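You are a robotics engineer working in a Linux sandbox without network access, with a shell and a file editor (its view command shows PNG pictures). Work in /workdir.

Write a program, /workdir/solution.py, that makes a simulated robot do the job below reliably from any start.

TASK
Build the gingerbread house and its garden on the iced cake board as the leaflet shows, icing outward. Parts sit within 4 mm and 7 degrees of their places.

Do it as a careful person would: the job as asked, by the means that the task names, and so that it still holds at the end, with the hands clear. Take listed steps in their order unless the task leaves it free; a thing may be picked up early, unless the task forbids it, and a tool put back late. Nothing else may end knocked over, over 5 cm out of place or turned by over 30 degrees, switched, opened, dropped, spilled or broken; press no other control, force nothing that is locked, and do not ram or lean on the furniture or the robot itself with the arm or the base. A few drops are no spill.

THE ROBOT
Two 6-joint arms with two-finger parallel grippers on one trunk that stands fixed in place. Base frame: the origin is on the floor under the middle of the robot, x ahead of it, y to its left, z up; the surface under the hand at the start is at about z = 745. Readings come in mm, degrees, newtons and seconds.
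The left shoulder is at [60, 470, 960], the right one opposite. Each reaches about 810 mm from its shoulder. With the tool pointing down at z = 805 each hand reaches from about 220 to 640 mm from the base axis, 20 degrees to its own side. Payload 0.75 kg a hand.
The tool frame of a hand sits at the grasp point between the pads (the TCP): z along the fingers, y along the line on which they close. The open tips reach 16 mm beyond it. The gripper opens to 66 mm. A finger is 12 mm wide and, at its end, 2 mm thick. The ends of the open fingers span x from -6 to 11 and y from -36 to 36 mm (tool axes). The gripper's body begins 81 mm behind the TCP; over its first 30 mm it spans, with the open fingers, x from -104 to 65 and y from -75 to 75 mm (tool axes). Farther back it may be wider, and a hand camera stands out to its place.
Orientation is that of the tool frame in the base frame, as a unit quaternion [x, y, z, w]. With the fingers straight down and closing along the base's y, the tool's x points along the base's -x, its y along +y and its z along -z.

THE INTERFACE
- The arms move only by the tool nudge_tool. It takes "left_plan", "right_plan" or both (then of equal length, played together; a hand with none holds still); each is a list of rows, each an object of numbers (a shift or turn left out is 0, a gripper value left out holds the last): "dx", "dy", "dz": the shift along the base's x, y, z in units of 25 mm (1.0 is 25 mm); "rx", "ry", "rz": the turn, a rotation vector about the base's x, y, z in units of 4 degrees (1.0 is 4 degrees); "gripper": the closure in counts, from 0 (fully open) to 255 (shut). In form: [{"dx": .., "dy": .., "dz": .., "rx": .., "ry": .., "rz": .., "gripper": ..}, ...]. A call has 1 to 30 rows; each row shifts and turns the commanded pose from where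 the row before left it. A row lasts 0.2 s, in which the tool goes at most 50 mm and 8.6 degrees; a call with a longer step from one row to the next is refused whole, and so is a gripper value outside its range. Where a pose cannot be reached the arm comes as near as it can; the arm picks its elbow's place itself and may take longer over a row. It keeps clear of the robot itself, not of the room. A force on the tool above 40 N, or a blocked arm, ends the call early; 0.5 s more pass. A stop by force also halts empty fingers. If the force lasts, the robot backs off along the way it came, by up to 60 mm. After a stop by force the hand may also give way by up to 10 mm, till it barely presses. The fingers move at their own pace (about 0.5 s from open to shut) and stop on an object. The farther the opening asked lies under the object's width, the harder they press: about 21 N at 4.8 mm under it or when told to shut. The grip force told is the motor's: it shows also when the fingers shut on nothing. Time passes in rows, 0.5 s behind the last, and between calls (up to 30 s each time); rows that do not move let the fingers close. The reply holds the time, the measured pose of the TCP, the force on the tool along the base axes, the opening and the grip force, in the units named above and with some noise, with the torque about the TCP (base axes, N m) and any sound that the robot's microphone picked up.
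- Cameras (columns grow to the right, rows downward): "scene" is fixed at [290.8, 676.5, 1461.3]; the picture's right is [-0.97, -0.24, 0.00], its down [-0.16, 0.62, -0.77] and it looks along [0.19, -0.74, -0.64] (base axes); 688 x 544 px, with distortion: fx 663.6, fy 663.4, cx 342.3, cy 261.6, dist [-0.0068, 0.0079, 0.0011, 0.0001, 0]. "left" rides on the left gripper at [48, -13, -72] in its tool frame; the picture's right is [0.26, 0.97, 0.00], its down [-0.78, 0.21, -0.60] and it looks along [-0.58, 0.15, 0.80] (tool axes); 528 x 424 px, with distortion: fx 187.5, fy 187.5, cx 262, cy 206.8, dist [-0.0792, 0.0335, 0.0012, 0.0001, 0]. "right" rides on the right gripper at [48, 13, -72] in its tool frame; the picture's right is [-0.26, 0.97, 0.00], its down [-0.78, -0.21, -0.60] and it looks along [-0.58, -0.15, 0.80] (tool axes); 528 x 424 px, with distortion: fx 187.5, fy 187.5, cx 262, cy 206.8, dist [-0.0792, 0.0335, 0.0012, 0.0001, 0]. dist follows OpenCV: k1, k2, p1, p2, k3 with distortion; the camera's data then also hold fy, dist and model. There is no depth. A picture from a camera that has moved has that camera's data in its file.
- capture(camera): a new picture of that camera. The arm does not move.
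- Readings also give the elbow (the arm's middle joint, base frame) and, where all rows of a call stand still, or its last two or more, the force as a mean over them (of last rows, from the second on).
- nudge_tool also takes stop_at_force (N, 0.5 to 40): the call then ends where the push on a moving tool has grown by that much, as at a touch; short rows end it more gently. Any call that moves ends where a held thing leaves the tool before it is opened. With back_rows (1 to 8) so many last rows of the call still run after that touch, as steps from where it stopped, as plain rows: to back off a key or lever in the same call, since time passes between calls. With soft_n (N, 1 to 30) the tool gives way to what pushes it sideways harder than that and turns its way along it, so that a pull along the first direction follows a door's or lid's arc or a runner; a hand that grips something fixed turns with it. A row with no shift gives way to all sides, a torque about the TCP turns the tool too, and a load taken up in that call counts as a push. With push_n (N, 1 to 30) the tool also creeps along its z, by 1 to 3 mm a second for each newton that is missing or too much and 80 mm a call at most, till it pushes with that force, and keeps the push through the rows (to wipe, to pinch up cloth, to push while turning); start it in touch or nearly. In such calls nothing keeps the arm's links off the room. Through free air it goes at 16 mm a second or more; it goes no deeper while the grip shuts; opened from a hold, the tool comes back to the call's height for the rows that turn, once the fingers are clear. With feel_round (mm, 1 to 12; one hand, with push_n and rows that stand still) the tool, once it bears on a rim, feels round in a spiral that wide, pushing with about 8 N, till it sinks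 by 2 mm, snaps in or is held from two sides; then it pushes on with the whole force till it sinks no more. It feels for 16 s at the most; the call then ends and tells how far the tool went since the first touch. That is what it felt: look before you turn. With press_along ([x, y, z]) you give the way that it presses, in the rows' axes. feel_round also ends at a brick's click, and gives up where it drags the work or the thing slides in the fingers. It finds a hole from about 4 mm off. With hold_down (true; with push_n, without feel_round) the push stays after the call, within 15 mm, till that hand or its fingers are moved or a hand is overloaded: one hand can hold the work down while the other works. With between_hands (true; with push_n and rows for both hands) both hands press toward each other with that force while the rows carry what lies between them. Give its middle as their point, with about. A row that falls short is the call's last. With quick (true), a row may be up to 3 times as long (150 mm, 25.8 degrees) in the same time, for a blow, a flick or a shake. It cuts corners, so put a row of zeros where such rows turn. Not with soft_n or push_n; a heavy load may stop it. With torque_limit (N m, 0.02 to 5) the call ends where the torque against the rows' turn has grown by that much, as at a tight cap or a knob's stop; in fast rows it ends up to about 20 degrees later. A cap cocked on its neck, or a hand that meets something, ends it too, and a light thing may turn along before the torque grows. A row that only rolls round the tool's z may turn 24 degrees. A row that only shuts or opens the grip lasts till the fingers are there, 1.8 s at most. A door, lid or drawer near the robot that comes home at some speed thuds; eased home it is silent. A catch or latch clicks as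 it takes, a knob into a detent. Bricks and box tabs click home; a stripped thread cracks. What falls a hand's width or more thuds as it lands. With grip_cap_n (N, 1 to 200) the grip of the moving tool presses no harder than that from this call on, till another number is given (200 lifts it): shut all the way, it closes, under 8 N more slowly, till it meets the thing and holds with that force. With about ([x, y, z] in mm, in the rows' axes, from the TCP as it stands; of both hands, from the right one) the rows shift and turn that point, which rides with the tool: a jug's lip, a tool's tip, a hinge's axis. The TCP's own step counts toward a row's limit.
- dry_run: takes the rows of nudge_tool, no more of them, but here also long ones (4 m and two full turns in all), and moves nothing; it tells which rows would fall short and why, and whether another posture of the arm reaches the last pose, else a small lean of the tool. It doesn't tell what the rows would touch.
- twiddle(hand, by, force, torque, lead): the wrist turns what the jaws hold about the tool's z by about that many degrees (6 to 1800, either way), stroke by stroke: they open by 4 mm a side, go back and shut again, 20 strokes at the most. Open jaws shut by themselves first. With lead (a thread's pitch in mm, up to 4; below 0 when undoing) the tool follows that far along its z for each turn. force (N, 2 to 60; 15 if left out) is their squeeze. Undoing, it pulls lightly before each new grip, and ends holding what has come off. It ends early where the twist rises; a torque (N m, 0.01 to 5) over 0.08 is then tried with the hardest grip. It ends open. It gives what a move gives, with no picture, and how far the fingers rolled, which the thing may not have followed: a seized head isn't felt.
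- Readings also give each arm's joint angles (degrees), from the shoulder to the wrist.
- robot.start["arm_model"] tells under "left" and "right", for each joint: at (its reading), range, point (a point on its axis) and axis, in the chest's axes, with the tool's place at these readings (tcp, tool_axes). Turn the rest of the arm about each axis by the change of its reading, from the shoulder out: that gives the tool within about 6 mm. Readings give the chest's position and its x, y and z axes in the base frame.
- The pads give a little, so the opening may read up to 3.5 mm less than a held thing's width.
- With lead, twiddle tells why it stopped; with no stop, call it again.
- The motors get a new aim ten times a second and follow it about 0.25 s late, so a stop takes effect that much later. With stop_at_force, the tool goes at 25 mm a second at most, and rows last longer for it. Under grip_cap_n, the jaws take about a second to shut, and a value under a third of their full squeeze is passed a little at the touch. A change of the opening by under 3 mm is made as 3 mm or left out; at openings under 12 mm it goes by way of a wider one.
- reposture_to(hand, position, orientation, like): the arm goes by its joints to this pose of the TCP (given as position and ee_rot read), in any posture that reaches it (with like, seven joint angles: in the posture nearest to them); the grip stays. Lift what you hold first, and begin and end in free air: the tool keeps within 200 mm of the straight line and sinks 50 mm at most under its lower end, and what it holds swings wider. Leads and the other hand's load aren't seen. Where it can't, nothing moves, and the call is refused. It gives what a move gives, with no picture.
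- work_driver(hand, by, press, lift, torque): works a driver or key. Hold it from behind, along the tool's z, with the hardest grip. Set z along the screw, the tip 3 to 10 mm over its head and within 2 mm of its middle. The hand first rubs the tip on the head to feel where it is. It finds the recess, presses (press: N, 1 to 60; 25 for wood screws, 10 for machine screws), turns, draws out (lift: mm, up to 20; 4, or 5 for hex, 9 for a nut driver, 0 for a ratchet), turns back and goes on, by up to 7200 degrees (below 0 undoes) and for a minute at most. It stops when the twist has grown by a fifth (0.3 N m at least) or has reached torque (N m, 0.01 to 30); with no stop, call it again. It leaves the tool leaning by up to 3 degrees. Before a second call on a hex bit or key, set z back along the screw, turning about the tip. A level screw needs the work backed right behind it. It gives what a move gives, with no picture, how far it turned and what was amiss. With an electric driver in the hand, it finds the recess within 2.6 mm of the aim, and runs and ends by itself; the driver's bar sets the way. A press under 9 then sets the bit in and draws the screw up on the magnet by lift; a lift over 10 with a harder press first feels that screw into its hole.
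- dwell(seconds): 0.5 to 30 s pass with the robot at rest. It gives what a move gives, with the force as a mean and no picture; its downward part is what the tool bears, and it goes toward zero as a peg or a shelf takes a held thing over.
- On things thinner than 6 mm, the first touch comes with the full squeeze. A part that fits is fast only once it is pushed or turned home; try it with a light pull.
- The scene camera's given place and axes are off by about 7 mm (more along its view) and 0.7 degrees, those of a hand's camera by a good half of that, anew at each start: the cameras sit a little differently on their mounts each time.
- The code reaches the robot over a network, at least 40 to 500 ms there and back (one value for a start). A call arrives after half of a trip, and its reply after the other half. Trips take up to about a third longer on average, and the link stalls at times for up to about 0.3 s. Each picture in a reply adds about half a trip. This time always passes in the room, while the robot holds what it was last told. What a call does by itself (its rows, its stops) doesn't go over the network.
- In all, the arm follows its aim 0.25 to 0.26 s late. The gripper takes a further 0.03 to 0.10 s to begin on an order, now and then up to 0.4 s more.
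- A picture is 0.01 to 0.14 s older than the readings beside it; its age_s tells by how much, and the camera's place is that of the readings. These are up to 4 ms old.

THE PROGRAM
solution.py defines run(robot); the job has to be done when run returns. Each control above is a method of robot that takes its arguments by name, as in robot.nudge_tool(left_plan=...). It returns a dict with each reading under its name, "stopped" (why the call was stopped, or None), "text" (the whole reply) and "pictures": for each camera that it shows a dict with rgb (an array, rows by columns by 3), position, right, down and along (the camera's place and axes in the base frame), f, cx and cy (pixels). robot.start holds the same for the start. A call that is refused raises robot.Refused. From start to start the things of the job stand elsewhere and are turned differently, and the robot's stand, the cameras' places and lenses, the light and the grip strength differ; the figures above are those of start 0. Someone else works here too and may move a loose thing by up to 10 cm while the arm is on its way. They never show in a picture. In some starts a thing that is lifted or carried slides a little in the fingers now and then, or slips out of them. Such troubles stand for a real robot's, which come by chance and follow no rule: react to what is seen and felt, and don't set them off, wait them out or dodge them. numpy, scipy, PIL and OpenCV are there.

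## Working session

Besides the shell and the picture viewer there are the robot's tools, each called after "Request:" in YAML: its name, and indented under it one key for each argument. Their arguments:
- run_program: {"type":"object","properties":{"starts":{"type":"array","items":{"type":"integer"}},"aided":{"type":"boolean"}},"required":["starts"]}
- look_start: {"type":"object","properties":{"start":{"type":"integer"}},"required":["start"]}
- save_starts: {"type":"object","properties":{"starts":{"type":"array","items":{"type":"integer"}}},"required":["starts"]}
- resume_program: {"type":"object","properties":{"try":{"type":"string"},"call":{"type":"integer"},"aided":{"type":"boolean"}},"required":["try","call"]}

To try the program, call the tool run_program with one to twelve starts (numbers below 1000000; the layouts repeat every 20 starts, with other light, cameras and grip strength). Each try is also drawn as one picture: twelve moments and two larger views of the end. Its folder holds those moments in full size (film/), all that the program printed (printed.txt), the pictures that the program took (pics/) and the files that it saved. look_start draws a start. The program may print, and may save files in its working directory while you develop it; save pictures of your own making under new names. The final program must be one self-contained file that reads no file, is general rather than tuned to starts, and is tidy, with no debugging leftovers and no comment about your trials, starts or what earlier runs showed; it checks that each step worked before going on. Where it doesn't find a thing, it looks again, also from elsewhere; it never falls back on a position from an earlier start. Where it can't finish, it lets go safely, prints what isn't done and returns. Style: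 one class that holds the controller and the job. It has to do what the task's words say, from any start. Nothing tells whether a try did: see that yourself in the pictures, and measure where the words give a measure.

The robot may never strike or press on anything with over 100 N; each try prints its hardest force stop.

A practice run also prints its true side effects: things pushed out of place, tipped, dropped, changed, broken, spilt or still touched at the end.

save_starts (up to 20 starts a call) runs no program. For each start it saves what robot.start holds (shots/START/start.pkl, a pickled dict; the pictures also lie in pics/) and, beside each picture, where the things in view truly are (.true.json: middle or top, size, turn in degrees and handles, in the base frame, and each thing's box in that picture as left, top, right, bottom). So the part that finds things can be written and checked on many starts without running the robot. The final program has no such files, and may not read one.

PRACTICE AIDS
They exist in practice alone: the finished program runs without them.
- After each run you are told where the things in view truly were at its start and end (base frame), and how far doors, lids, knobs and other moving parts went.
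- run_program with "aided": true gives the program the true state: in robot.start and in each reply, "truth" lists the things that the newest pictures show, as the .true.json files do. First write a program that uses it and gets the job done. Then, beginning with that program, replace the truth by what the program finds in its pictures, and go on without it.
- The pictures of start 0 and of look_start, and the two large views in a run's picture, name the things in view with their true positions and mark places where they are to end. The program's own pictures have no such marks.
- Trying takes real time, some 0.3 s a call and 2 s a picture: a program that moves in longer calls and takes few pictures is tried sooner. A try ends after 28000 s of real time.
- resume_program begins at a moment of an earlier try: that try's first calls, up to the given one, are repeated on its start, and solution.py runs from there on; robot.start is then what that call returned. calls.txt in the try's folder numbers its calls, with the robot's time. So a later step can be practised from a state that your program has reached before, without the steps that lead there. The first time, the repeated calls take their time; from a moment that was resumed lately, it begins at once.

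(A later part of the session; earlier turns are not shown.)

```bash
cd /workdir && sed -n 271,547p src/h_job.py; cat hooks.py exp.py lg.sh
```

```text
        seats = shifted(T, way * kind.drop) @ symmetries(kind)
        return [make_offer(arm, kind, grasps, seats, way, kind.clear + 22) for arm in arms or self.arms.values()]

    def take_offers(self, kind, grasps, T, seated=False, arms=None):
        """Each arm's offer to take up a part that has pose T, maybe in a seat on the board."""
        way, rise = (T[:3, :3] @ kind.way, kind.clear + 22) if seated else (Z, 44 if kind.form.slabs else 34)
        return [make_offer(arm, kind, grasps, T[None], way, rise) for arm in (self.arms.values() if arms is None else arms)]

    def held_grasp(self, arm):
        return Record(hand=arm.hand, G=inv(arm.held.T), width=arm.grasp.width, depth=arm.grasp.depth, cost=0)

    def stopover(self, part, keep_off=(), gives=(), later=None):
        """Options that lay a part down where it can be taken up with one of the grasps that give it, maybe among the things of a
        later time. With no such grasps named, it goes in front of the right arm."""
        kind, arm, turns, things = part.kind, self.holder(part), symmetries(part.kind), crowd(self.solids([part]) + BOUNDS)
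        grasps = gathered(kind, [self.held_grasp(arm)]) if arm else sample_grasps(kind, self.rng, 25000)
        givers, takes, best = [arm], [None], None
        if not arm:
            usable = np.isfinite([offer.cost[0] for offer in self.take_offers(kind, grasps, world(part))])
            givers = list(itertools.compress(self.arms.values(), usable.any(1)))
            grasps = chosen(grasps, np.flatnonzero(usable.any(0))[:250])
            takes = self.take_offers(kind, grasps, world(part), arms=givers)
        onward = [(self.arms[hand], gathered(kind, [o for o in gives if o.hand == hand])) for hand in {o.hand for o in gives}]
        spots = []
        for T in resting_poses(kind, world(self.board), self.front, things, self.rng, keep_off) if givers else ():
            far = min(remoteness(giver.hand, T) for giver in givers) + min([remoteness(taker.hand, T) for taker, _ in onward] or [0])
            if far < 3:
                offers = [make_offer(taker, kind, theirs, T @ turns, Z, 34) for taker, theirs in onward]
                spots.append((far, min([offer.cost.min() for offer in offers] or [np.hypot(*T[:2, 3] - (380, -260)) / 150]), T, offers))
        for _, cost, T, offers in sorted(spots, key=lambda spot: spot[0] + spot[1])[:70]:
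            limit = cost_of(best)
            if cost < limit - 1.5 and offers:
                cost = min([o.cost for offer in offers for o in free_options(offer, later or things, 3, 25)] or [np.inf])
            for giver, take in zip(givers, takes) if cost < limit - 1.5 else ():
                lay = make_offer(giver, kind, grasps, T @ turns, Z, 34)
                plan = direct_options(take, lay, things, limit - cost) if take else cheapest([None, o] for o in free_options(lay, things, 3))
                if plan:
                    plan[-1].cost += cost
                    best = cheapest([best, plan])
        if best:
            vars(best[-1]).update(place=None, seat=None, cost=best[-1].cost + STOPOVER_COST)
        return best

    def free_places(self, name):
        return [place for place in dict(STEPS)[name] if not any(part.place is place for part in self.parts(name))]

    def plan(self, part, place, ahead=False):
        """Options that bring a part to a place on the board, or nearer to it: one to take it, and one for each grasp after that.
        Planned ahead, they are for the time when the part's step is due, except for those that only lay it down."""
        kind, board, arm, things = part.kind, world(self.board), self.holder(part), self.solids([part])
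        if ahead:
            things = [s for s in things if s.body.parent is None] + others_built(board, part.name, place)
        things, grasps = crowd(things + BOUNDS), sample_grasps(kind, self.rng)
        gives = self.give_offers(kind, grasps, board @ place)
        if arm:
            held, takes = [self.held_grasp(arm)], []
            plan = cheapest([None, o] for o in free_options(self.give_offers(kind, gathered(kind, held), board @ place, [arm])[0], things))
        else:
            held, takes = [], self.take_offers(kind, grasps, world(part), part.parent is self.board)
            plan = cheapest(direct_options(take, give, things) for take, give in zip(takes, gives))
        if cost_of(plan) > 5.5 and (kind.form.slabs or kind.form is STICK):
            takes, gives = ([o for offer in offers for o in free_options(offer, things, 120, 320, kind.form.radius / 4)] for offers in (takes, gives))
            plan = cheapest([plan, relay_options(self.arms, kind, held + takes, gives, things, self.rng)])
        elif cost_of(plan) > 5.5 and (not plan or part.stopovers < 4):
            gives = [o for offer in gives for o in free_options(offer, things)]
            plan = cheapest([plan, gives and self.stopover(part, [solid(BOARD, board)] * ahead, gives, things)])
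            far_hand = max(HANDS, key=lambda hand: remoteness(hand, world(part)))
            if cost_of(plan) > 6.5 and any(o.hand == far_hand for o in gives):
                plan = self.stopover(part, (), as_options(sample_grasps(kind, self.rng, 40), far_hand)) or plan
        if plan and not hasattr(plan[-1], "place"):
            T = inv(board) @ plan[-1].T
            plan[-1].place, plan[-1].seat = place, shifted(T, -T[:3, :3] @ kind.way * kind.drop)
        return plan

    def carry_out(self, part, plan):
        if not plan:
            raise Setback(f"no grasp brings the {part.name} to its place")
        if not self.holder(part):
            self.pick(part, plan[0])
        for option in plan[1:]:
            arm = self.holder(part)
            if apart(inv(part.T), arm.grasp.G)[0] > 7:
                arm.grasp.G = inv(part.T)
                raise Setback(f"the {part.name} has slid in the fingers")
            if option.hand != arm.hand:
                self.hand_over(part, option)
        part.stopovers += plan[-1].place is None
        if plan[-1].seat is None:
            self.set_down(part, plan[-1])
        else:
            self.put(part, plan[-1])

    def access(self, board, name, place):
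        """What it costs to give a part into a place last of its step, with the board at that pose and grasps to spare."""
        kind, built, costs = KINDS[name], crowd([solid(BOARD, board)] + others_built(board, name, place)), [12] * 3
        if id(place) not in self.studies:
            self.studies[id(place)] = sample_grasps(kind, self.rng, 1500 if kind.form.slabs else 600), {hand: {} for hand in HANDS}
        grasps, checked = self.studies[id(place)]
        for offer in self.give_offers(kind, grasps, board @ place):
            offer.checked = checked[offer.arm.hand]
            costs += [o.cost + 0.7 * (o.hand == "left") for o in free_options(offer, built, 4, 60, 15)]
        return sorted(costs)[:3] @ np.array([0.55, 0.3, 0.15])

    def room_for(self, body, goal):
        """How much room the other boards and racks, with what they bear, leave a thing on its way to a pose."""
        fixed = [s for s in self.solids(self.family(body)) if not s.body.kind or s.body.parent]
        return slack(lane(body.form, world(body), goal)[1:], crowd(fixed + BOUNDS, -np.inf), 15)

    def working_pose(self):
        """A pose of the board, not far from its own, in which all places are within easy reach."""
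        start, tasks = world(self.board), [(name, place) for name, places in STEPS[4:] for place in places]
        pulls = np.unique(np.linspace(0, max(start[0, 3] - self.front - 60, 0), 8))
        moves = itertools.product(-pulls, np.arange(-180, 181, 30), (0, -15, 15, -30, 30))
        best, least = start, np.inf
        for bother, x, y, turn in sorted((np.hypot(x, y) / 160 + abs(turn) / 30 + 0.6 * any((x, y, turn)), x, y, turn) for x, y, turn in moves):
            board, worst = shifted(start, (x, y, 0)) @ flat(0, 0, turn * DEG, 0), 0
            if bother + 0.8 > least:
                break
            room = self.room_for(self.board, board) if bother else 15
            bother += np.inf if room < 3 else (15 - room) / 20
            for task in list(tasks):
                if bother + worst >= least:
                    break
                cost = self.access(board, *task)
                if cost > worst:
                    worst, tasks = cost, [task] + [other for other in tasks if other is not task]
            if bother + worst < least:
                best, least = board, bother + worst
        return best

    def reach_cost(self, part, move=0):
        grasps = sample_grasps(part.kind, self.rng, 800)
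        return min(offer.cost.min() for offer in self.take_offers(part.kind, grasps, shifted(world(part), move)))

    def rack_pose(self, rack):
        """The nearest pose of a rack in which all that it bears is within easy reach."""
        start, parts = world(rack), self.family(rack)[1:]
        axis = start[:3, 1] * -np.sign(start[0, 1])
        for pull, way in itertools.product(range(25, 130, 15), (axis, -X)):
            goal = shifted(start, way * pull)
            if self.room_for(rack, goal) > 2 and all(self.reach_cost(part, way * (pull - 12)) < EASY for part in parts):
                return goal
        return start

    # ---- the job

    def clear(self, room, but=None):
        """Lays aside the loose sweets that take up some room."""
        for part in self.bodies:
            if part.kind and part.parent is None and part is not but and slack([solid(part.form, world(part), margin=10)], crowd(room, -np.inf)) < 0:
                plan = self.stopover(part, room)
                if plan:
                    self.carry_out(part, plan)

    def fetch(self, body, goal):
        """Slides a thing to a pose, having laid aside the sweets that are in its way; tells whether it had to."""
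        if arrived(world(body), goal):
            return False
        self.clear(lane(body.form, world(body), goal)[1:])
        self.slide(body, goal)
        return True

    def prepare(self):
        """Slides the empty board to where its places are within reach. Sweets that would have to be laid down on the way to their
        places are laid ready now, while nothing stands between the arms."""
        self.lay_down()
        while self.board_moves:
            self.board_goal = self.working_pose() if self.board_goal is None else self.board_goal
            moved = self.fetch(self.board, self.board_goal)
            self.board_goal, self.board_moves = None, (self.board_moves - 1) * moved
        for name, places in STEPS[7:]:
            for part, place in zip(self.parts(name), places):
                while part.stopovers < 3 and (plan := self.plan(part, place, ahead=True)) and plan[-1].seat is None:
                    self.carry_out(part, plan)
        self.prepared = True

    def recover(self):
        """Frees the hands after a setback and finds what is missing."""
        for arm in self.arms.values():
            if arm.held and not self.grips(arm):
                self.lose(arm.held)
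            if arm.exit is not None and not arm.held:
                self.set_gap(arm, arm.grasp.width + PLAY)
            self.leave(arm)
        self.find_missing()

    def lay_down(self):
        """Empties the hands onto a free spot."""
        for part in [arm.held for arm in self.arms.values() if arm.held]:
            self.carry_out(part, self.stopover(part))

    def next_task(self):
        """The part and the place that are due, or None."""
        for name, places in STEPS:
            parts = self.parts(name)
            for part in parts:
                if part.place is None and part.parent is self.board:
                    part.place = next((place for place in self.free_places(name) if self.sits(part, place)), None)
            free = self.free_places(name)
            if free:
                if len(free) > 1 and name not in self.orders:
                    self.orders[name] = max(free, key=lambda place: self.access(world(self.board), name, place))
                place = self.orders[name] if len(free) > 1 else free[0]
                ranks = [(not self.holder(part), part.parent is not self.board, part.parent is None and meant is not place, k)
                         for k, (part, meant) in enumerate(zip(parts, places)) if part.place is None]
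                return parts[min(ranks)[-1]], place
        return None

    def inspect(self):
        """Looks the work over from several sides; a part that bears no other and is off its place is due again."""
        parts = self.family(self.board)[1:]
        points, weight, verdicts = np.array([apply(world(part), part.form.middle) for part in parts]), np.ones(len(parts)), []
        for part in parts:
            set_frame(self.belief, part, part.place, six(1.5, 2.0), self.board)
        for _ in range(3):
            view, seen = self.overlook(points, weight)
            weight *= 1 - 0.85 * seen
            verdicts.append(self.examine(view, [self.board] + parts)[1:])
        for part, found in zip(parts, zip(*verdicts)):
            gone = False in found and True not in found
            if part.kind.colour in ("ginger", "green"):
                if gone or not self.sits(part, part.place):
                    print(f"The {part.name} may have shifted.")
            elif gone:
                self.lose(part)
            elif not self.sits(part, part.place):
                part.place = None

    def advance(self):
        """Does the next piece of the job; tells whether there was one."""
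        self.recover()
        if not self.homes:
            self.homes = [(body, world(body)) for body in self.bodies if body.name.endswith("rack")]
            self.front = min(apply(s.T, s.form.balls[:, :3])[:, 0].min() for s in self.solids())
        if not self.prepared:
            self.prepare()
        task = self.next_task()
        if task:
            part, place = task
            if any(part.parent is rack for rack, _ in self.homes) and self.reach_cost(part) > EASY:
                self.fetch(part.parent, self.rack_pose(part.parent))
            if not self.holder(part):
                self.clear([solid(part.form, world(self.board) @ place)], part)
            self.carry_out(part, self.plan(part, place))
            self.inspected = False
            return True
        for rack, home in self.homes:
            if apart(world(rack), home)[0] > 35:
                self.fetch(rack, home)
        if self.inspected:
            return False
        self.inspect()
        self.inspected = True
        return True

    def build(self):
        """Goes on with the job as long as it gets anywhere, and ends with the hands empty and clear."""
        most, patience = 0, PATIENCE
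        while patience:
            try:
                if not self.advance():
                    break
            except Setback as setback:
                print(f"Setback: {setback}.")
            placed = sum(body.place is not None for body in self.bodies)
            most, patience = max(most, placed), PATIENCE if placed > most else patience - 1
        for action in [self.lay_down] * 3 + [lambda arm=arm: self.retire(arm) for arm in self.arms.values()] * 2:
            try:
                action()
            except Setback as setback:
                print(f"Setback: {setback}.")
        undone = [body.name for body in self.bodies if body.kind and body.place is None]
        print("Not in place: " + ", ".join(undone) + "." if undone else "The house and its garden are built.")


def run(robot):
    Builder(robot).build()
# ======== development hooks (never in the final file)
import pickle, time, traceback
np.set_printoptions(precision=1,suppress=True,linewidth=190)
LOG=open('log.txt','w'); VIEWS=[]; CLOCK=[0.0]; DEPTH=[0,0]
def log(*a): print('%6.1f'%CLOCK[0]+' '*DEPTH[0],*a,file=LOG,flush=True)
CAP=[10**6]
class Enough(Exception): pass
class Spy:
    def __init__(s,r): s.r=r; s.start=r.start; s.Refused=r.Refused; s.n=0; s.truth=r.start.get('truth')
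    def __getattr__(s,name):
        def call(**k):
            if s.n>=CAP[0]: raise Enough()
            o=getattr(s.r,name)(**k); s.n+=1; CLOCK[0]=o.get('time_s',CLOCK[0]); s.truth=o.get('truth')
            if o.get('stopped'): log('STOPPED',o['stopped'])
            for l in o['text'].split('\n'):
                if not l.startswith(('time_s','left','right','chest','taken','stops so far')): log('TEXT',l[:300])
            s.last=o if 'time_s' in o else getattr(s,'last',None)
            return o
        return call
def brief(x):
    if isinstance(x,Record): return getattr(x,'name',None) or getattr(x,'hand','?')
    if isinstance(x,list): return '['+','.join(brief(y) for y in x[:3])+']'
    if isinstance(x,np.ndarray): return str(x[:3,3]) if x.shape==(4,4) else ''
    return '%.3g'%x if isinstance(x,float) else str(x)[:12]
def trace(name):
    f=getattr(Builder,name)
    def g(self,*a,**k):
        log(f'#{self.robot.n}',name,*[brief(x) for x in a]); DEPTH[0]+=1; t=time.process_time()
        try: return f(self,*a,**k)
        finally:
            DEPTH[0]-=1
            if time.process_time()-t>3 and name not in('put','pick','hand_over'): log('(%s took %.1fs cpu)'%(name,time.process_time()-t))
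    setattr(Builder,name,g)
_glide=Builder.glide
def glide(self,arm,T,*a,**k):
    d=apart(world(arm.tool),T)[0]; n=self.robot.n; _glide(self,arm,T,*a,**k); W=world(arm.tool)
    log('glide %s %.1f n%d miss'%(arm.hand[0],d,self.robot.n-n),W[:3,3]-T[:3,3],'%.1fdeg'%(apart(W,T)[1]/DEG),'F',np.round(self.reply[arm.hand+'_contact_force']),'gap',arm.gap); DEPTH[1]=0
def glide_(self,*a,**k): DEPTH[1]=1; glide(self,*a,**k)
Builder.glide=glide_
_inch=Builder.inch
def inch(self,arm,T,*a,**k):
    _inch(self,arm,T,*a,**k); W=world(arm.tool)
    p=arm.held
    if not DEPTH[1]:
        if getattr(p,'goal',None) is not None: s=self.standing(p,p.goal); log('inch h %.1f%s'%(s.height,'P' if len(a)>2 and np.any(a[2]) else ''),'(%.1f %.1f)'%tuple(s.aside[p.kind.way==0]))
        else: log('inch',arm.hand[0],W[:3,3],'miss',W[:3,3]-T[:3,3],'F',np.round(self.reply[arm.hand+'_contact_force']),'gap',arm.gap)
Builder.inch=inch
_gap=Builder.set_gap
def set_gap(self,arm,gap,*a): _gap(self,arm,gap,*a); log('gap',arm.hand[0],gap,'->',arm.gap,'grip',self.reply[arm.hand+'_grasp_force'])
Builder.set_gap=set_gap
NV=[0]
def keep_view(self,view):
    cam=next((h for h,a in self.arms.items() if a.camera is view.frame),'scene')
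    d=dict(jpg=cv2.imencode('.png',view.rgb.astype('uint8'))[1],K=view.K,dist=view.dist,T=view.T,cam=cam,truth=self.robot.truth,call=self.robot.n,q={h:a.q for h,a in self.arms.items()},
        bodies=[(b.name,world(b)) for b in self.bodies if b.known],arms={h:(world(a.tool),a.gap,true_angles(a,a.q)) for h,a in self.arms.items()})
    with open('views.pkl','ab') as f: pickle.dump(d,f)
    NV[0]+=1; return 'V%d %s'%(NV[0]-1,cam[0])
def true_off(self,b):
    t=self.robot.truth or []; B=[x for x in t if x['name']=='iced cake board']; c=apply(world(b),b.form.middle)
    t=[x for x in t if b.name.split()[0][:4] in x['name'] and np.linalg.norm(x['centre']-c)<22]
    if not(t and B): return ''
    B=flat(*B[0]['centre'][:2],B[0]['yaw']*DEG,758.7)@b.goal; m=b.form.middle
    return 'ERR %s'%(apply(inv(world(self.board)@b.goal),c)-apply(inv(B),t[0]['centre']))
_examine=Builder.examine
def examine(self,view,bodies,*a,**k):
    before=[inv(world(view.frame))@world(b) for b in bodies]; r=_examine(self,view,bodies,*a,**k); s=[]
    for b,T,v in zip(bodies,before,r):
        if b.sighting[1]>=10: s.append('%s %d/%d%s %.1f'%(b.name[:9],*b.sighting,'' if v else '!',np.linalg.norm(apply(inv(view.T)@world(b),b.form.middle)-apply(T,b.form.middle))))
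    log(keep_view(self,view),'; '.join(s))
    return r
Builder.examine=examine
_put=Builder.put
def put(self,part,option,*a,**k):
    part.goal=option.seat
    try: return _put(self,part,option,*a,**k)
    finally: part.goal=None
Builder.put=put
def show_plan(p):
    if p: log('PLAN',' '.join('held' if o is None else '%s@%s tilt %.0f depth %.0f'%(o.hand[0],apply(o.G,PINCH).round(),np.arccos(-(getattr(o,'T',np.eye(4))@o.G)[2,2])/DEG,o.depth) for o in p),'cost %.1f'%p[-1].cost,'' if p[-1].place is not None else 'stopover at %s'%p[-1].T[:3,3])
_carry=Builder.carry_out
def carry_out(self,part,p): show_plan(p); return _carry(self,part,p)
Builder.carry_out=carry_out
_init=Setback.__init__
def _sb(self,*a): _init(self,*a); log('SETBACK',*a)
Setback.__init__=_sb
for n in 'plan pick hand_over put set_down watch travel retire fetch slide working_pose rack_pose inspect overlook prepare'.split():
    if hasattr(Builder,n): trace(n)
def _consts():
    C={}
    for k,v in list(globals().items()):
        if k.isupper() and isinstance(v,Record): C[k]=v
    for k,v in KINDS.items(): C['K'+k]=v; C.setdefault('F'+k,v.form)
    for k,P in STEPS:
        for i,p in enumerate(P): C['P%s%d'%(k,i)]=p
    for k,v in FINGERS.items(): C['FI%s'%k]=v
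    return C
def dump_state(b,path):
    ids={}
    for k,v in _consts().items(): ids.setdefault(id(v),k)
    class P(pickle.Pickler):
        def persistent_id(s,o): return ids.get(id(o))
    d={k:v for k,v in vars(b).items() if k not in('robot','reply')}; d['studies']={}
    lens={h:a.lens for h,a in b.arms.items()}
    for a in b.arms.values(): a.lens=Record(**{k:v for k,v in vars(a.lens).items() if not(isinstance(v,np.ndarray) and v.size>5000) and k!='maps'},maps={},shape_={k:(v.shape,v.dtype) for k,v in vars(a.lens).items() if isinstance(v,np.ndarray) and v.size>5000})
    try:
        with open(path,'wb') as f: P(f).dump(d)
    finally:
        for h,a in b.arms.items(): a.lens=lens[h]
def load_state(path):
    C=_consts()
    class U(pickle.Unpickler):
        def persistent_load(s,k): return C[k]
    b=Builder.__new__(Builder); vars(b).update(U(open(path,'rb')).load()); b.robot=Record(n=0,truth=None)
    for a in b.arms.values():
        for k,(s,t) in a.lens.shape_.items(): setattr(a.lens,k,np.zeros(s,t))
    return b
THE=[None]; NSB=[0]
_binit=Builder.__init__
def _bi(self,*a): _binit(self,*a); THE[0]=self
Builder.__init__=_bi
def _sb2(self,*a):
    _init(self,*a); log('SETBACK%d'%NSB[0],*a)
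    if THE[0] is not None and NSB[0]<8: dump_state(THE[0],'sb%d.pkl'%NSB[0])
    NSB[0]+=1
Setback.__init__=_sb2
_adv=Builder.advance
def advance(self):
    dump_state(self,'st%04d.pkl'%self.robot.n); return _adv(self)
Builder.advance=advance

AIMS=[]
_ta=Builder.take_aim
def take_aim(self,arm,aim):
    _ta(self,arm,aim); AIMS.append((self.robot.n,arm.hand,aim,arm.q,self.reply[arm.hand+'_contact_force'],self.reply.get(arm.hand+'_wrist_torque')))
Builder.take_aim=take_aim
_sight=Builder.sight
def sight(self,part,base):
    if not os.path.exists('si%04d.pkl'%self.robot.n) and len(SI)<90: SI.append(1); dump_state(self,'si%04d.pkl'%self.robot.n)
    r=_sight(self,part,base); s=self.standing(part,part.seat)
    log('SIGHT h %.1f top %.1f (%.1f %.1f) ang %.1f doubt %.1f'%(s.height,s.top,*s.aside[part.kind.way==0],s.angle/DEG,doubt(self.belief,part,self.board,part.kind.keys)),true_off(self,part))
    return r
_follow=Builder.follow
def follow(self,views,part):
    T=part.T; r=_follow(self,views,part); k=int(np.argmax([t[0] for t in self.trials]))
    log('FOLLOW %d/%d'%self.trials[0][1:3]+(' ->%d %d/%d'%(k,*self.trials[k][1:3]) if k else '')+('' if r else ' !!')+' moved %.1f %.1fdeg'%(apart(T@pose(part.kind.centre),part.T@pose(part.kind.centre))[0],apart(T,part.T)[1]/DEG))
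    return r
Builder.follow=follow
SI=[]; Builder.sight=sight
import os
NUMBER={(290.8, 676.5): 0, (99.0, -826.3): 1, (105.4, -814.7): 2, (-313.9, 700.6): 3, (-216.3, -979.4): 4, (-200.3, -999.4): 5, (221.9, 630.9): 6, (-0.9, -1171.7): 7, (298.6, -934.0): 8, (7.2, -954.1): 9, (-119.5, -798.9): 10, (-5.6, 653.9): 11, (124.8, -803.5): 12, (140.4, -1230.8): 13, (137.9, -799.8): 14, (-500.3, -882.9): 15, (207.5, -767.3): 16, (-196.5, 832.2): 17, (-28.2, -1132.3): 18, (-402.4, -1046.8): 19}
GARDEN=()
def run(robot):
    pickle.dump(robot.start,open('start.pkl','wb'))
    p=robot.start['pictures']['scene']['position']; n=NUMBER.get((round(float(p[0]),1),round(float(p[1]),1)))
    b=Builder(Spy(robot))
    import builtins
    said=[]
    globals()['print']=lambda *a,**k: builtins.print(*a,**k) if 'file' in k else (said.append(a[0]),log('PRINT',*a))
    if GARDEN:
        CAP[0]=850; skip=[s for s,_ in (STEPS[:5] if n in GARDEN else STEPS[5:])]; _fp=Builder.free_places
        Builder.free_places=lambda self,name: [] if name in skip else _fp(self,name)
    else: CAP[0]=2600
    try:
        if 'PRESET' in globals(): PRESET(b)
        b.build()
    except Enough: said.append('CAP')
    except Exception: log(traceback.format_exc()); said.append('CRASH')
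    pickle.dump(AIMS,open('aims.pkl','wb'))
    builtins.print(said[-1][:30],'| placed',sum(x.place is not None for x in b.bodies),'setbacks',len(said)-1,'calls',b.robot.n,'cpu %.0f'%time.process_time())
#!/bin/bash
# lg.sh run t0 t1 [v]: compact log between sim times; v = with views
awk -v a=$2 -v b=$3 '$1+0>=a && $1+0<=b' /workdir/runs/$1/log.txt | grep -v "retire\|TEXT stops" | { if [ -z "$4" ]; then grep -v " V[0-9]\|travel"; else cat; fi; } | cut -c1-170 | sed 's/^ *[0-9.]* *//; s/inch \(.\) \[[^]]*\]/i\1/; s/inch h /h/; s/ F \[[^]]*\]//; s/  */ /g; s/\[ /[/g; s/ gap [0-9.]*$//; s/SIGHT/S/; s/^\(#[0-9]* watch [a-z]*\).*/\1/; s/^glide /g/' | awk '/^(i[lr]|g[lr] |h-?[0-9]|V[0-9])/{sub(/miss /,""); printf "%s; ", $0; n=1; next} {if(n)print ""; n=0; print}'
```

```bash
cd /workdir && ./lg.sh 018_start25 1560 1760 v | cut -c1-400 | head -90
```

```text
gap l 31.0 -> 30.6 grip 0.0
V254 l lollipop 67/68 1.0; gl 8.1 n2 [-0.1 -0.4 0.8] 1.2deg; gl 30.6 n4 [0.3 0.5 -0.6] 0.2deg; 
gap l 0 -> 22.0 grip 18.7
gl 34.0 n4 [-0.4 -1. 1.9] 1.4deg; V255 l ; V256 s ; 
FOLLOW 66/81 ->1 76/85 moved 4.6 1.1deg
#1113 put lollipop left
#1113 travel left 
V257 l board 135/153 0.7; door gabl 114/158 0.6; roof 23/23 0.5; roof 29/44 0.5; green tre 30/38 0.7; white tre 72/87 0.6; V258 s board 261/264 0.2; roof 9/15 0.4; green tre 9/11 0.2; white tre 15/21 0.4; 
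FOLLOW 33/82 ->1 34/62 moved 13.5 4.9deg
#1120 watch right
#1120 travel right 
V259 l board 134/151 0.1; door gabl 118/157 1.7; roof 22/22 0.5; roof 23/47! 0.1; green tre 43/48 0.6; white tre 78/86 0.8; V260 r board 264/277 0.5; wall 19/24 0.5; door gabl 9/10 0.6; roof 13/14 0.4; roof 24/27 0.9; green tre 35/56 0.6; white tre 63/90 0.9; stick 11/13 0.5; V261 s board 258/262 0.2; roof 9/15 0.2; green tre 8/11 0.2; white tre 17/21 0.2; 
FOLLOW 51/93 moved 0.4 1.9deg
S h 33.1 top 33.1 (-2.2 -18.6) ang 6.2 doubt 0.6 ERR [1. -13.1 -2.3]
gl 20.9 n4 [-0.2 0. 0.6] 0.4deg; h9.4 (0.4 1.1); h6.9 (0.1 -0.5); h6.5 (2.0 -2.2); V262 l board 319/357 0.2; door gabl 91/105 1.1; roof 34/36 0.7; green tre 31/31 0.5; white tre 46/53 0.8; stick 10/11 0.7; V263 r board 226/235 0.3; wall 11/11 0.5; wall 28/31 0.8; door gabl 13/17 0.3; roof 15/17 0.2; roof 22/25 0.6; green tre 36/55 0.2; white tre 60/86 0.6; stick 11/; V264 s board 237/240 0.1; roof
FOLLOW 40/94 ->1 55/105 moved 11.2 7.7deg
S h 11.1 top 11.1 (1.6 1.5) ang 7.8 doubt 0.8 ERR [1.9 -6.7 0.7]
h16.4 (1.7 1.9); gl 10.6 n4 [-0. 1.3 -0.1] 0.7deg; h10.3 (-0.1 0.4); h8.8 (0.7 -1.4); h8.1 (1.4 -2.9); V265 l board 282/307 0.3; door gabl 95/105 1.3; roof 45/48 0.6; green tre 24/25 0.7; white tre 54/58 1.1; stick 13/13 0.8; V266 r board 206/229 0.0; wall 28/33 0.5; door gabl 10/15 0.1; roof 11/13 0.3; roof 21/23 0.3; green tre 38/56 0.4; white tre 58/85 0.9; stick 9/15 0.3; V267 s board 276/281 
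FOLLOW 44/89 !! moved 0.0 0.0deg
S h 8.0 top 8.0 (1.2 -2.8) ang 0.3 doubt 1.4 ERR [2.6 -7.6 -1.2]
h13.7 (2.2 -3.3); gl 3.6 n1 [0.6 -0.6 0.7] 0.1deg; gl 1.1 n1 [0.6 -0.5 1. ] 0.9deg; h9.0 (-0.5 0.0); h7.5 (0.4 -1.6); h6.9 (0.9 -2.2); V268 l board 307/334 0.2; door gabl 89/106 1.0; roof 44/49 0.7; green tre 18/21 0.6; white tre 53/57 1.1; V269 r board 213/228 0.2; wall 29/32 0.4; door gabl 9/15 0.3; roof 12/13 0.3; roof 22/25 0.2; green tre 37/54 0.5; white tre 56/85 0.9; stick 11/16 0.2; V270 s
FOLLOW 42/90 ->1 50/87 moved 1.0 10.8deg
S h 7.4 top 7.4 (-1.1 -12.3) ang 10.9 doubt 0.9 ERR [1.8 -13.5 -1.4]
h12.2 (-1.4 -12.1); gl 1.5 n3 [0.1 0.5 0.7] 1.4deg; gl 0.9 n1 [-1.1 0.4 -1. ] 0.3deg; gl 1.5 n1 [-0.4 0.1 0.8] 0.3deg; h8.6 (0.4 -0.2); h4.2 (1.3 -0.3); h1.9 (0.3 -0.1); h0.5 (0.6 -2.3); h-0.5 (1.8 -2.2); V271 l board 348/380 0.3; door gabl 87/92 1.4; roof 43/44 0.6; white tre 39/41 1.1; V272 r board 212/226 0.1; wall 31/35 0.4; door gabl 12/18 0.0; roof 23/24 0.2; green tre 38/55 0.4; white tre 6
FOLLOW 52/75 moved 0.8 0.6deg
S h -0.4 top -0.4 (1.0 -1.6) ang 0.4 doubt 1.0 ERR [1.5 -12.6 -4.6]
gl 1.6 n1 [0.8 1. 0.3] 0.1deg; gl 1.3 n1 [-0. 0.5 -0.7] 0.1deg; 
gap l 31.0 -> 30.2 grip 0.0
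gl 32.0 n4 [0.7 -0.4 0.3] 0.2deg; V274 l board 380/416 0.5; door gabl 81/100 1.4; roof 21/27 0.7; roof 40/42 0.9; green tre 8/11 0.4; white tre 36/39 0.8; stick 11/11 0.9; V275 r board 234/250 0.3; wall 10/11 0.4; wall 28/31 0.9; door gabl 15/19 0.3; roof 17/17 0.3; roof 21/24 0.6; green tre 35/53 0.2; white tre 58/80 0.6; stick 11/; V276 s board 294/300 0.1; green tre 14/15 0.1; white tre 24/29 0
FOLLOW 6/82 ->1 23/80 !! moved 0.0 0.0deg
S h -0.7 top -0.7 (-0.2 0.5) ang 0.1 doubt 2.1 
#1185 watch right
#1185 travel right 
V277 l board 382/410 0.4; door gabl 81/103 1.5; roof 23/28 0.2; roof 37/41 0.8; green tre 10/12 0.6; white tre 39/40 0.8; stick 11/11 0.2; V278 r board 226/235 0.8; door gabl 10/11 0.8; roof 45/46 0.9; green tre 22/37 0.6; white tre 24/68! 0.6; V279 s board 290/293 0.2; green tre 14/16 0.2; white tre 26/30 0.4; 
FOLLOW 10/77 ->1 37/70 moved 21.9 1.3deg
S h -21.7 top -21.7 (-2.1 5.5) ang 1.1 doubt 4.1 ERR [1.4 -13.9 -8.9]
#1190 watch right
#1190 travel right 
V280 l board 362/398 0.0; door gabl 92/110 1.5; roof 23/28 0.2; roof 38/40 0.5; green tre 10/12 0.3; white tre 37/41 0.9; V281 r board 298/374 0.6; wall 11/12 1.0; door gabl 15/18 0.5; green tre 43/49 0.7; white tre 53/72 0.9; stick 10/12 0.5; V282 s board 293/297 0.1; green tre 12/15 0.1; white tre 22/28 0.1; 
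FOLLOW 39/61 ->1 51/58 moved 9.6 2.6deg
S h -28.8 top -28.8 (-3.4 1.1) ang 1.8 doubt 5.1 
SETBACK2 the lollipop does not sit in its place
PRINT Setback: the lollipop does not sit in its place.
#1194 plan lollipop [40. -48. 41.]
PLAN l@[-0. -0. -0.] tilt 49 depth 16 l@[-0. -0. -0.] tilt 51 depth 16 cost 0.7 
#1194 pick lollipop left
#1194 travel left 31 True
V283 l lollipop 28/31 0.7; board 365/453 0.3; door gabl 55/67 0.2; gl 7.4 n2 [-1.4 0.8 -1.1] 0.1deg; gl 29.5 n4 [-0.7 0.1 0.1] 0.1deg; 
gap l 0 -> 22.0 grip 19.6
gl 33.0 n4 [0.3 0.3 -0.3] 0.2deg; V284 l board 302/328 0.4; door gabl 84/110 0.3; roof 42/46 0.1; white tre 35/36 0.4; V285 s board 242/247 0.1; green tre 10/12 0.0; white tre 18/22 0.0; 
FOLLOW 31/72 ->1 39/70 moved 0.7 3.7deg
#1211 put lollipop left
#1211 travel left 
V286 l board 139/168 0.6; door gabl 78/126 0.7; roof 10/12 0.5; green tre 18/22 0.4; white tre 46/51 0.4; V287 s board 271/277 0.1; green tre 16/19 0.1; white tre 23/30 0.1; 
FOLLOW 36/77 ->1 48/80 moved 2.4 3.2deg
#1215 watch right
#1215 travel right 
V288 l board 133/163 0.3; door gabl 85/116 1.7; roof 3/11! 0.3; green tre 19/23 0.6; white tre 44/47 1.2; V289 r board 205/206 0.7; wall 22/24 1.0; door gabl 24/33 0.8; roof 9/11 1.0; green tre 51/65 0.6; white tre 77/105 0.8; V290 s board 269/273 0.1; green tre 18/19 0.1; white tre 19/23 0.1; 
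FOLLOW 59/108 moved 2.3 5.1deg
S h 33.3 top 33.3 (-0.2 -2.5) ang 2.8 doubt 0.8 
gl 19.2 n3 [-1.1 0.9 -0.5] 0.4deg; gl 1.5 n1 [-1.4 0.6 -0.5] 1.5deg; h9.5 (0.4 -0.2); h6.1 (1.2 0.1); h2.2 (0.4 0.6); h-2.2 (-0.5 -0.1); V291 l board 282/315 0.4; door gabl 97/111 1.2; roof 25/59! 0.4; white tre 12/14 1.0; V292 r board 175/177 0.3; wall 20/23 0.6; door gabl 16/21 0.4; roof 9/11 0.7; green tre 46/62 0.7; white tre 74/102 1.0; V293 s board 256/265 0.3; roof 5/17! 0.3; green tre 16/1
FOLLOW 58/93 ->1 62/92 moved 0.5 6.8deg
S h -2.6 top -2.6 (-2.4 -6.5) ang 6.7 doubt 1.3 
gl 1.2 n2 [0.5 0.5 0.6] 1.1deg; gl 1.0 n1 [0.7 0.9 0.4] 1.3deg; V294 l board 274/321 0.2; door gabl 90/100 1.4; roof 15/49! 0.2; V295 r board 186/188 0.0; wall 21/23 0.6; door gabl 18/22 0.2; roof 9/11 0.6; green tre 45/63 0.3; white tre 75/105 0.7; V296 s board 261/265 0.0; roof 7/11 0.4; green tre 13/17 0.3; white tre 18/23 0.1; 
FOLLOW 59/89 moved 0.4 0.5deg
S h -2.5 top -2.5 (-1.0 -0.3) ang 1.0 doubt 0.9 
gl 2.8 n2 [-0.3 -0.1 -0.4] 0.1deg; 
gap l 31.0 -> 31.0 grip 0.1
gl 32.0 n4 [0.1 -0.2 -0.5] 0.2deg; V297 l board 255/305 0.4; wall 10/12 0.5; door gabl 120/135 1.9; roof 20/31 0.4; roof 19/44! 0.4; green tre 11/11 0.4; white tre 21/21 0.6; V298 r board 197/207 0.2; wall 24/26 0.8; door gabl 23/26 0.3; roof 8/10 0.5; green tre 48/66 0.5; white tre 76/102 0.8; V299 s board 277/281 0.2; roof 7/10 0.3; green tre 15/18 0.2; white tre 19/23 0.2; 
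FOLLOW 0/82 ->1 51/60 moved 28.1 1.3deg
S h -28.5 top -28.5 (-1.6 2.5) ang 1.3 doubt 3.8 
#1249 watch right
#1249 travel right 
V300 l board 261/305 0.3; wall 18/20 0.9; door gabl 112/126 1.6; roof 20/34 0.2; roof 24/45 0.4; green tre 11/13 0.6; white tre 21/22 1.1; V301 r board 217/239 0.6; wall 43/52 1.1; roof 69/73 0.7; green tre 57/76 0.3; white tre 60/83 0.4; stick 9/14 0.3; V302 s board 277/279 0.2; roof 9/10 0.2; green tre 15/18 0.2; white tre 22/26 0.2; 
FOLLOW 38/47 moved 0.4 0.5deg
S h -28.8 top -28.8 (-2.0 2.4) ang 1.8 doubt 3.9 
#1254 watch right
#1254 travel right 
```

```bash
cd /workdir && cat src/d_fit.py; cat src/bb_parts.py | sed -n 60,146p
```

```text
# ---------------------------------------------------------------- fitting shapes to pictures
# A body is a frame with a shape. The scene lists all that may hide it: records of a shape, its pose and its colour.

def tone(rgb):
    """Redness, blueness and brightness, as logarithms."""
    log = np.log(rgb + 10)
    return np.stack([log[..., 0] - log[..., 1], log[..., 2] - log[..., 1], log.mean(-1)], -1)


def unlike(tones, colour):
    """How many deviations the tones lie from a colour."""
    if colour == "stripes":
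        return np.minimum(unlike(tones, "red"), unlike(tones, "white"))
    knots, bright = COLOURS[colour].T, tones[..., 2]
    red, red_spread, blue, blue_spread = (np.interp(bright, knots[0], values).astype(np.float32) for values in knots[1:])
    beyond = np.maximum(np.maximum(knots[0, 0] - bright, bright - knots[0, -1]) + 0.1, 0)
    return np.sqrt(((tones[..., 0] - red) / red_spread) ** 2 + ((tones[..., 1] - blue) / blue_spread) ** 2 + (beyond / 0.14) ** 2)


def likeness(view, colour, blur=0):
    """A map of how well each pixel has the colour, from 0 to 1."""
    if (colour, blur) not in view.maps:
        view.maps[colour, blur] = (cv2.GaussianBlur(likeness(view, colour), (0, 0), blur) if blur
                                   else np.clip((3.8 - unlike(view.tones, colour)) / 1.6, 0, 1).astype(np.float32))
    return view.maps[colour, blur]


def first_hit(view, scene, d):
    """Depth and index of the thing that each ray from the camera meets first."""
    depths = np.full((len(scene) + 1, len(d)), 1e9)
    for row, thing in zip(depths, scene):
        row[:] = cast(thing.form, apply(inv(thing.T), view.T[:3, 3]), d @ thing.T[:3, :3])
    return depths.min(0), depths.argmin(0)


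def visible_edges(view, body, scene, spacing=3.5):
    """Points on the body's outline that the view should show against another colour."""
    T = world(body)
    eye = apply(inv(T), view.T[:3, 3])
    rows, colours = outline(body.form, eye)
    length = np.linalg.norm(rows[:, 1] - rows[:, 0], axis=1)
    points, which, share = dotted(rows[:, 0], rows[:, 1], 0.8)
    along = unit(rows[:, 1] - rows[:, 0])[which]
    uv = project(view, apply(T, points))
    tangent = project(view, apply(T, points + along * 0.1)) - uv
    scale = np.linalg.norm(tangent, axis=1) * 10
    run = np.cumsum(np.where(inside(view, uv, 4), scale * (length / np.bincount(which))[which], 0))
    corner = np.minimum(share, 1 - share) * length[which] * scale
    keep = np.flatnonzero((np.diff(run // spacing, prepend=0) > 0) & ((corner > 1.2) | (length[which] < 6)))
    points, uv, which, along = points[keep], uv[keep], which[keep], along[keep]
    out = np.cross(along, points - eye)
    out = unit(out * np.sign(np.sum(out * rows[which, 2], 1))[:, None])
    normal = unit(tangent[keep])[:, ::-1] * [1, -1]
    normal *= np.sign(np.sum(normal * (project(view, apply(T, points + out * 0.1)) - uv), 1))[:, None]
    colours, reach = colours[which], np.linalg.norm(points - eye, axis=1)
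    keep = cast(body.form, eye, unit(points + out * 0.15 - eye)) > reach - 2.5
    others = [thing for thing in scene if thing.body is not body]
    if others and keep.any():
        depth, hit = first_hit(view, others, rays(view, np.concatenate([uv + 3 * normal, uv - 2.5 * normal])))
        behind = np.array([thing.colour for thing in others] + [""])[hit[:len(uv)]]
        keep &= (depth[:len(uv)] > reach - 3) & (depth[len(uv):] > reach - 3)
        keep &= (behind != colours) | (depth[:len(uv)] < reach + 1) & (colours != body.colour)
    return Record(view=view, body=body, points=points[keep], uv=uv[keep], normal=normal[keep], colours=colours[keep], segment=which[keep],
                  bias=np.hypot(0.3, 0.25 * view.K[0, 0] / reach[keep]))


def measure_edges(view, edges, reach):
    """Looks along each outline point's normal for the step out of its colour."""
    steps = np.arange(-2 * reach - 4, 2 * reach + 5) / 2
    path = edges.uv[:, None] + steps[:, None] * edges.normal[:, None]
    aside = edges.normal[:, None, ::-1] * [0.8, -0.8]
    profile = (lookup(view.rgb, path + aside) + lookup(view.rgb, path - aside)) / 2
    tones = tone(profile)
    slope = np.linalg.norm(profile[:, 2:] - profile[:, :-2], axis=2)
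    off = np.zeros(tones.shape[:2], np.float32)
    for colour in np.unique(edges.colours):
        off[edges.colours == colour] = unlike(tones[edges.colours == colour], colour)
    inner, outer = off[:, 1:-7], off[:, 7:-1]
    contrast = np.linalg.norm((tones[:, 7:-1] - tones[:, 1:-7]) * np.float32([2, 2, 1]), axis=2)
    before, peak, after = slope[:, 2:-4], slope[:, 3:-3], slope[:, 4:-2]
    parted = np.clip((outer - inner + 0.3) / 1.2, 0.4 * np.isin(edges.colours, ("white", "stripes"))[:, None], 1)
    merit = (np.clip((4.6 - inner) / 1.5, 0, 1) * parted * np.clip((contrast - 0.07) / 0.2, 0, 1)
             * (peak >= before) * (peak > after) * inside(view, path[:, 4:-4]))
    strength = np.sqrt(peak / np.maximum((peak * (merit > 0)).max(1, keepdims=True), 1e-6))
    best = np.argmax(merit * strength * np.exp(-np.square(steps[4:-4] / reach)), 1)
    rows = np.arange(len(best))
    b, p, a = before[rows, best], peak[rows, best], after[rows, best]
    shift = steps[4:-4][best] + 0.25 * (a - b) / np.maximum(2 * p - a - b, 1e-6)
    edges.merit, edges.dark = merit[rows, best], tones[:, len(steps) // 2 + np.array([-3, 3]), 2].max(1) < 3.55
    edges.found = edges.uv + np.where(edges.merit > 0, shift, 0)[:, None] * edges.normal
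    return edges


def misses(view, edges):
    """How far each found edge lies from the outline (pixels), and how the outline moves as the body is nudged."""
    p = edges.points
    uv = np.split(project(view, apply(world(edges.body), np.concatenate([p, p + X * 0.05, p + Y * 0.05, p + Z * 0.05]))), 4)
    gradient = np.stack([np.sum((moved - uv[0]) * edges.normal, 1) * 20 for moved in uv[1:]], 1)
    return np.sum((edges.found - uv[0]) * edges.normal, 1), np.c_[gradient, np.cross(p, gradient)]


def edge_equations(view, edges, tolerance):
    """Robust normal equations for the body's nudge; its edges may be seen a little too far out or in, each and all together."""
    miss, J = misses(view, edges)
    J = lifted(J, 1)
    weight = edges.merit / ((0.8 * tolerance) ** 2 + np.bincount(edges.segment, edges.merit)[edges.segment] * edges.bias ** 2)
    weight /= (1 + (miss / tolerance) ** 2) ** 2
    H, g = J.T @ (J * weight[:, None]), J.T @ (miss * weight)
    share = H[:6, 6] / (H[6, 6] + 1 / 0.2 ** 2)
    return H[:6, :6] - np.outer(share, H[6, :6]), g[:6] - share * g[6]


def edge_groups(views, bodies, scene, spacing):
    """The edges of each body in each view, from where the cameras are believed to be."""
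    for view in views:
        view.T = world(view.frame)
    return [edges for view in views for body in bodies if len((edges := visible_edges(view, body, scene, spacing)).uv) > 2]


def group_sensitivity(belief, groups):
    return np.concatenate([relative_sensitivity(belief, edges.body, edges.view.frame) for edges in groups])


def fit(belief, views, bodies, scene, reaches=(8, 4, 2.5), blurs=()):
    """Corrects the belief so that the bodies' outlines lie on the views' edges; gives the edges of each body in each view."""
    total = search(belief, edge_groups(views, bodies, scene(), 9), blurs) if blurs else np.zeros(len(belief.P))
    for reach in reaches:
        groups = [measure_edges(edges.view, edges, reach) for edges in edge_groups(views, bodies, scene(), 3.5 if reach < 5 else 5)]
        if not groups:
            return []
        J = group_sensitivity(belief, groups)
        PJ = belief.P @ J.T
        S = J @ PJ + np.diag(np.tile(six(0.12, 0.08) ** 2, len(groups)))
        for share in (0.8, 0.5, 0.35, 0.3):
            H, g = zip(*[edge_equations(edges.view, edges, max(reach * share, 0.8)) for edges in groups])
            H = block_diag(*H)
            gain = np.linalg.solve((H @ S + np.eye(len(S))).T, PJ.T).T
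            step = gain @ (np.concatenate(g) + H @ J @ total) - total
            shift_belief(belief, step)
            total += step
            for view in views:
                view.T = world(view.frame)
    belief.P = belief.P - gain @ H @ PJ.T
    belief.P = (belief.P + belief.P.T) / 2
    for edges in groups:
        edges.good = (edges.merit > 0.2) & (np.abs(misses(edges.view, edges)[0]) < 1.3)
    return groups


def careful_fit(belief, views, bodies, scene):
    """A fit that seeks as far round as the doubt asks for."""
    spread = max(doubt(belief, body, view.frame, body.form.box) * view.K[0, 0]
                 / apart(world(body) @ pose(body.form.middle), world(view.frame))[0] for view in views for body in bodies)
    blurs = [blur for blur in (10, 7, 5, 3.5, 2.5, 1.5) if blur < spread] if spread > 4 else ()
    return fit(belief, views, bodies, scene, (8, 4, 2.5) if spread > 1.5 else (4, 2.5), blurs)


def support(groups, body=None):
    """How many outline points were found where the fit has them, and how many were looked for outside deep shadow."""
    good = np.concatenate([edges.good[edges.good | ~edges.dark] for edges in groups if body is None or edges.body is body] + [[]])
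    return int(good.sum()), len(good)


def agreement(view, edges, steps, blur):
    """For each trial nudge of a body: how well its outline then parts its colours from the rest, or its white from other white."""
    p = edges.points @ Rotation.from_rotvec(steps[:, 3:]).as_matrix().transpose(0, 2, 1) + steps[:, None, :3]
    uv = project(view, apply(world(edges.body), p.reshape(-1, 3))).reshape(len(steps), -1, 2)
    total = np.zeros(len(steps))
    for colour in np.unique(edges.colours):
        pick = edges.colours == colour
        sides = uv[:, pick] + np.multiply.outer((-1, 1), edges.normal[pick] * (blur + 0.7))[:, None]
        inner, outer = lookup(likeness(view, "red" if colour == "stripes" else colour, blur), sides)
        if colour == "white":
            outer *= 1 - np.minimum(np.abs(np.subtract(*lookup(cv2.GaussianBlur(view.tones[..., 2], (0, 0), blur), sides))) * 3, 0.7)
        total += np.sum((inner - outer) * inside(view, uv[:, pick]), 1)
    return total


def search(belief, groups, blurs, count=400):
    """Shifts the belief, within its doubt, to where the bodies' colours fit best, by ever narrower random trials."""
    if not groups:
        return np.zeros(len(belief.P))
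    J = group_sensitivity(belief, groups)
    scale = np.tile([1, 1, 1, 60, 60, 60], len(groups))[:, None]
    values, vectors = np.linalg.eigh(J * scale @ belief.P @ (J * scale).T)
    wide = values >= min(0.5, values[-1])
    modes = belief.P @ (J * scale).T @ (vectors[:, wide] / np.sqrt(values[wide]))
    rng, n = np.random.default_rng(0), wide.sum()
    best, spread = np.zeros((1, n)), np.eye(n)
    for blur in blurs:
        trials = np.r_[best, best[rng.integers(len(best), size=count)] + rng.standard_normal((count, n)) @ np.linalg.cholesky(spread).T]
        steps = np.split(trials @ (J @ modes).T, len(groups), 1)
        score = sum(agreement(edges.view, edges, step, blur) for edges, step in zip(groups, steps)) - 0.1 * np.sum(trials ** 2, 1)
        best = trials[np.argsort(-score)[:12]]
        spread = 0.2 * spread + 0.25 * np.atleast_2d(np.cov(best.T))
    shift_belief(belief, modes @ best[0])
    return modes @ best[0]



def holder(width, length, height, slots):
    top = [corner for y in reversed(slots) for corner in slot(y, height, 8, 0)[4:0:-1]]
    profile = [(length / 2, 0), (length / 2, height)] + top + [(-length / 2, height), (-length / 2, 0)]
    return shape([slab(profile, -width / 2, width / 2, "wood", T=pose(R=np.array([Y, Z, X]).T))])


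def gumdrop(colour):
    return shape(hulls=[lathe([(11.4, 0), (11.6, 8), (9.7, 18), (7.2, 21.2), (3, 23)], colour)])


TIERS = [(30, 0), (30, 5.5), (17.3, 27.8), (23.4, 27.8), (12.1, 46.5), (16.3, 46.5)]
PANEL_SLOTS, TREE_SLOTS = (np.arange(6) - 2.5) * 52, (np.arange(4) - 1.5) * 50
BOARD = board_shape()
BEADS = shape(rods=BOARD.rods)
WALL = cookie([(61, 0), (61, 58)] + slot(44.5, 58, 29)[::-1], "ginger",
              patches=[(rectangle(s * 8.8, s * 28.6, 18.7, 43), "yellow") for s in (-1, 1)])
DOOR_GABLE = gable(list(circle(0, 34.7, 14, 16)[:9]) + [(-14, 2), (14, 2)], "door")
WINDOW_GABLE = gable(circle(0, 43.7, 15, 16), "green")
ROOF = cookie([(64, 0), (64, 100)], "ginger", [rectangle(s * 39.6, s * 49.2, 42.1, 58.1) for s in (-1, 1)])
GREEN_TREE = cookie(TIERS + [(6.7, 70)] + slot(0, 70, 35, 1.6)[:2:-1], "green")
WHITE_TREE = cookie(slot(0, 0, 36)[3:] + TIERS + [(8.7, 63.6), (10, 63.6), (0, 86)], "white")
STICK = shape(hulls=[lathe([(6, -60), (6, 60)], "stripes")])
LOLLIPOP = shape(rods=[rod((0, 0, 0.9), (0, 0, -0.9), 11, "red"), rod((0, 0, -10), (0, 0, -49.5), 2.2, "white")])
PANEL_RACK, TREE_RACK = holder(110, 296, 26, PANEL_SLOTS), holder(70, 186, 17, TREE_SLOTS)
CANDY_BOARD = shape([slab(rectangle(-45, 45, -125, 125), 0, 14.3, "wood")])
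LEAFLET = shape([slab(rectangle(-212, 212, 0, 300), -2, 2, "white", T=pose(R=rot(X * 60 * DEG)))])


def on_board(x, y, yaw=0, z=0):
    return flat(x, y, yaw * DEG, z)


def roof_place(side):
    return on_board(0, 32, side * 90, 128) @ pose(R=rot(X * -45 * DEG)) @ pose((0, -3.5, -101))


def kind(form, colour, width, centre, keys, way=Z, clear=0.0, engage=0.0, play=1.4, push=0.0, drop=0.0, grip=GRIP):
    """A kind of part; its keys are the points that have to fit. It comes to its place against way: it is free above clear, is
    guided below engage if it is no more than play aside, may be pushed with push (N) and is let go at drop above its seat.
    It is gripped across width with a force of grip."""
    return Record(form=form, colour=colour, width=width, centre=np.array(centre, float), keys=np.array(keys, float), way=way,
                  clear=clear, engage=engage, play=np.array(play), push=push, drop=drop, grip=grip)


def pair(x, z):
    return [(-x, 0, z), (x, 0, z)]


KINDS = {
    "wall": kind(WALL, "ginger", 7, (0, 0, 28), pair(61, 0), clear=7, engage=7, push=5),
    "door gable": kind(DOOR_GABLE, "ginger", 7, (0, 0, 52), pair(46, 0), clear=58, engage=30, play=1.8, push=5),
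    "window gable": kind(WINDOW_GABLE, "ginger", 7, (0, 0, 52), pair(46, 0), clear=58, engage=30, play=1.8, push=5),
    "roof": kind(ROOF, "ginger", 7, (0, 0, 50), pair(44, 50), -Y, clear=13, engage=13, play=(1.2, 1, 3.5), push=2.5),
    "stick": kind(STICK, "stripes", 12, (0, 0, 0), [Z * 60, Z * -60], Y, clear=4, engage=4, play=3, drop=3),
    "green tree": kind(GREEN_TREE, "green", 7, (0, 0, 24), pair(30, 0), clear=6, engage=6, push=5),
    "white tree": kind(WHITE_TREE, "white", 7, (0, 0, 30), pair(8, 0), clear=70, engage=35, play=1.8, push=2.5),
    "lollipop": kind(LOLLIPOP, "red", 22, (0, 0, 0), [Z * -51], clear=11, engage=11, grip=20),
    **{f"{name} gumdrop": kind(gumdrop(colour), colour, 22, (0, 0, 12.5), [Z * 0], clear=6, engage=6, play=2, grip=5)
       for name, colour in (("red", "red"), ("yellow", "lemon"), ("green", "lime"))},
}

# The leaflet's steps: the kind of part and its places on the board.
STEPS = [
    ("wall", [on_board(s * 46, 32, s * 90) for s in (-1, 1)]),
    ("door gable", [on_board(0, 32 - 44.5)]),
    ("window gable", [on_board(0, 32 + 44.5, 180)]),
    ("roof", [roof_place(s) for s in (-1, 1)]),
    ("stick", [on_board(0, 32, 0, 134) @ UPRIGHT]),
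    ("green tree", [on_board(s * 115, -20) for s in (-1, 1)]),
    ("white tree", [on_board(s * 115, -20, 90) for s in (-1, 1)]),
    ("lollipop", [on_board(s * 40, -48, 0, 41) for s in (-1, 1)]),
    ("red gumdrop", [on_board(-70, -84)]),
    ("yellow gumdrop", [on_board(0, -84)]),
    ("green gumdrop", [on_board(70, -84)]),
]

# What the holders bring: the kind of part and its pose on the holder.
HOLDERS = {
    "panel rack": (PANEL_RACK, [(name, pose((0, y, 8))) for name, y in
                                zip(("wall", "wall", "door gable", "window gable", "roof", "roof"), PANEL_SLOTS)]),
    "tree rack": (TREE_RACK, [(name, pose((0, y, 8))) for name, y in
                              zip(("green tree", "green tree", "white tree", "white tree"), TREE_SLOTS)]),
    "candy board": (CANDY_BOARD, [("stick", pose((-25, 51.5, 23)) @ UPRIGHT)]),
}
```

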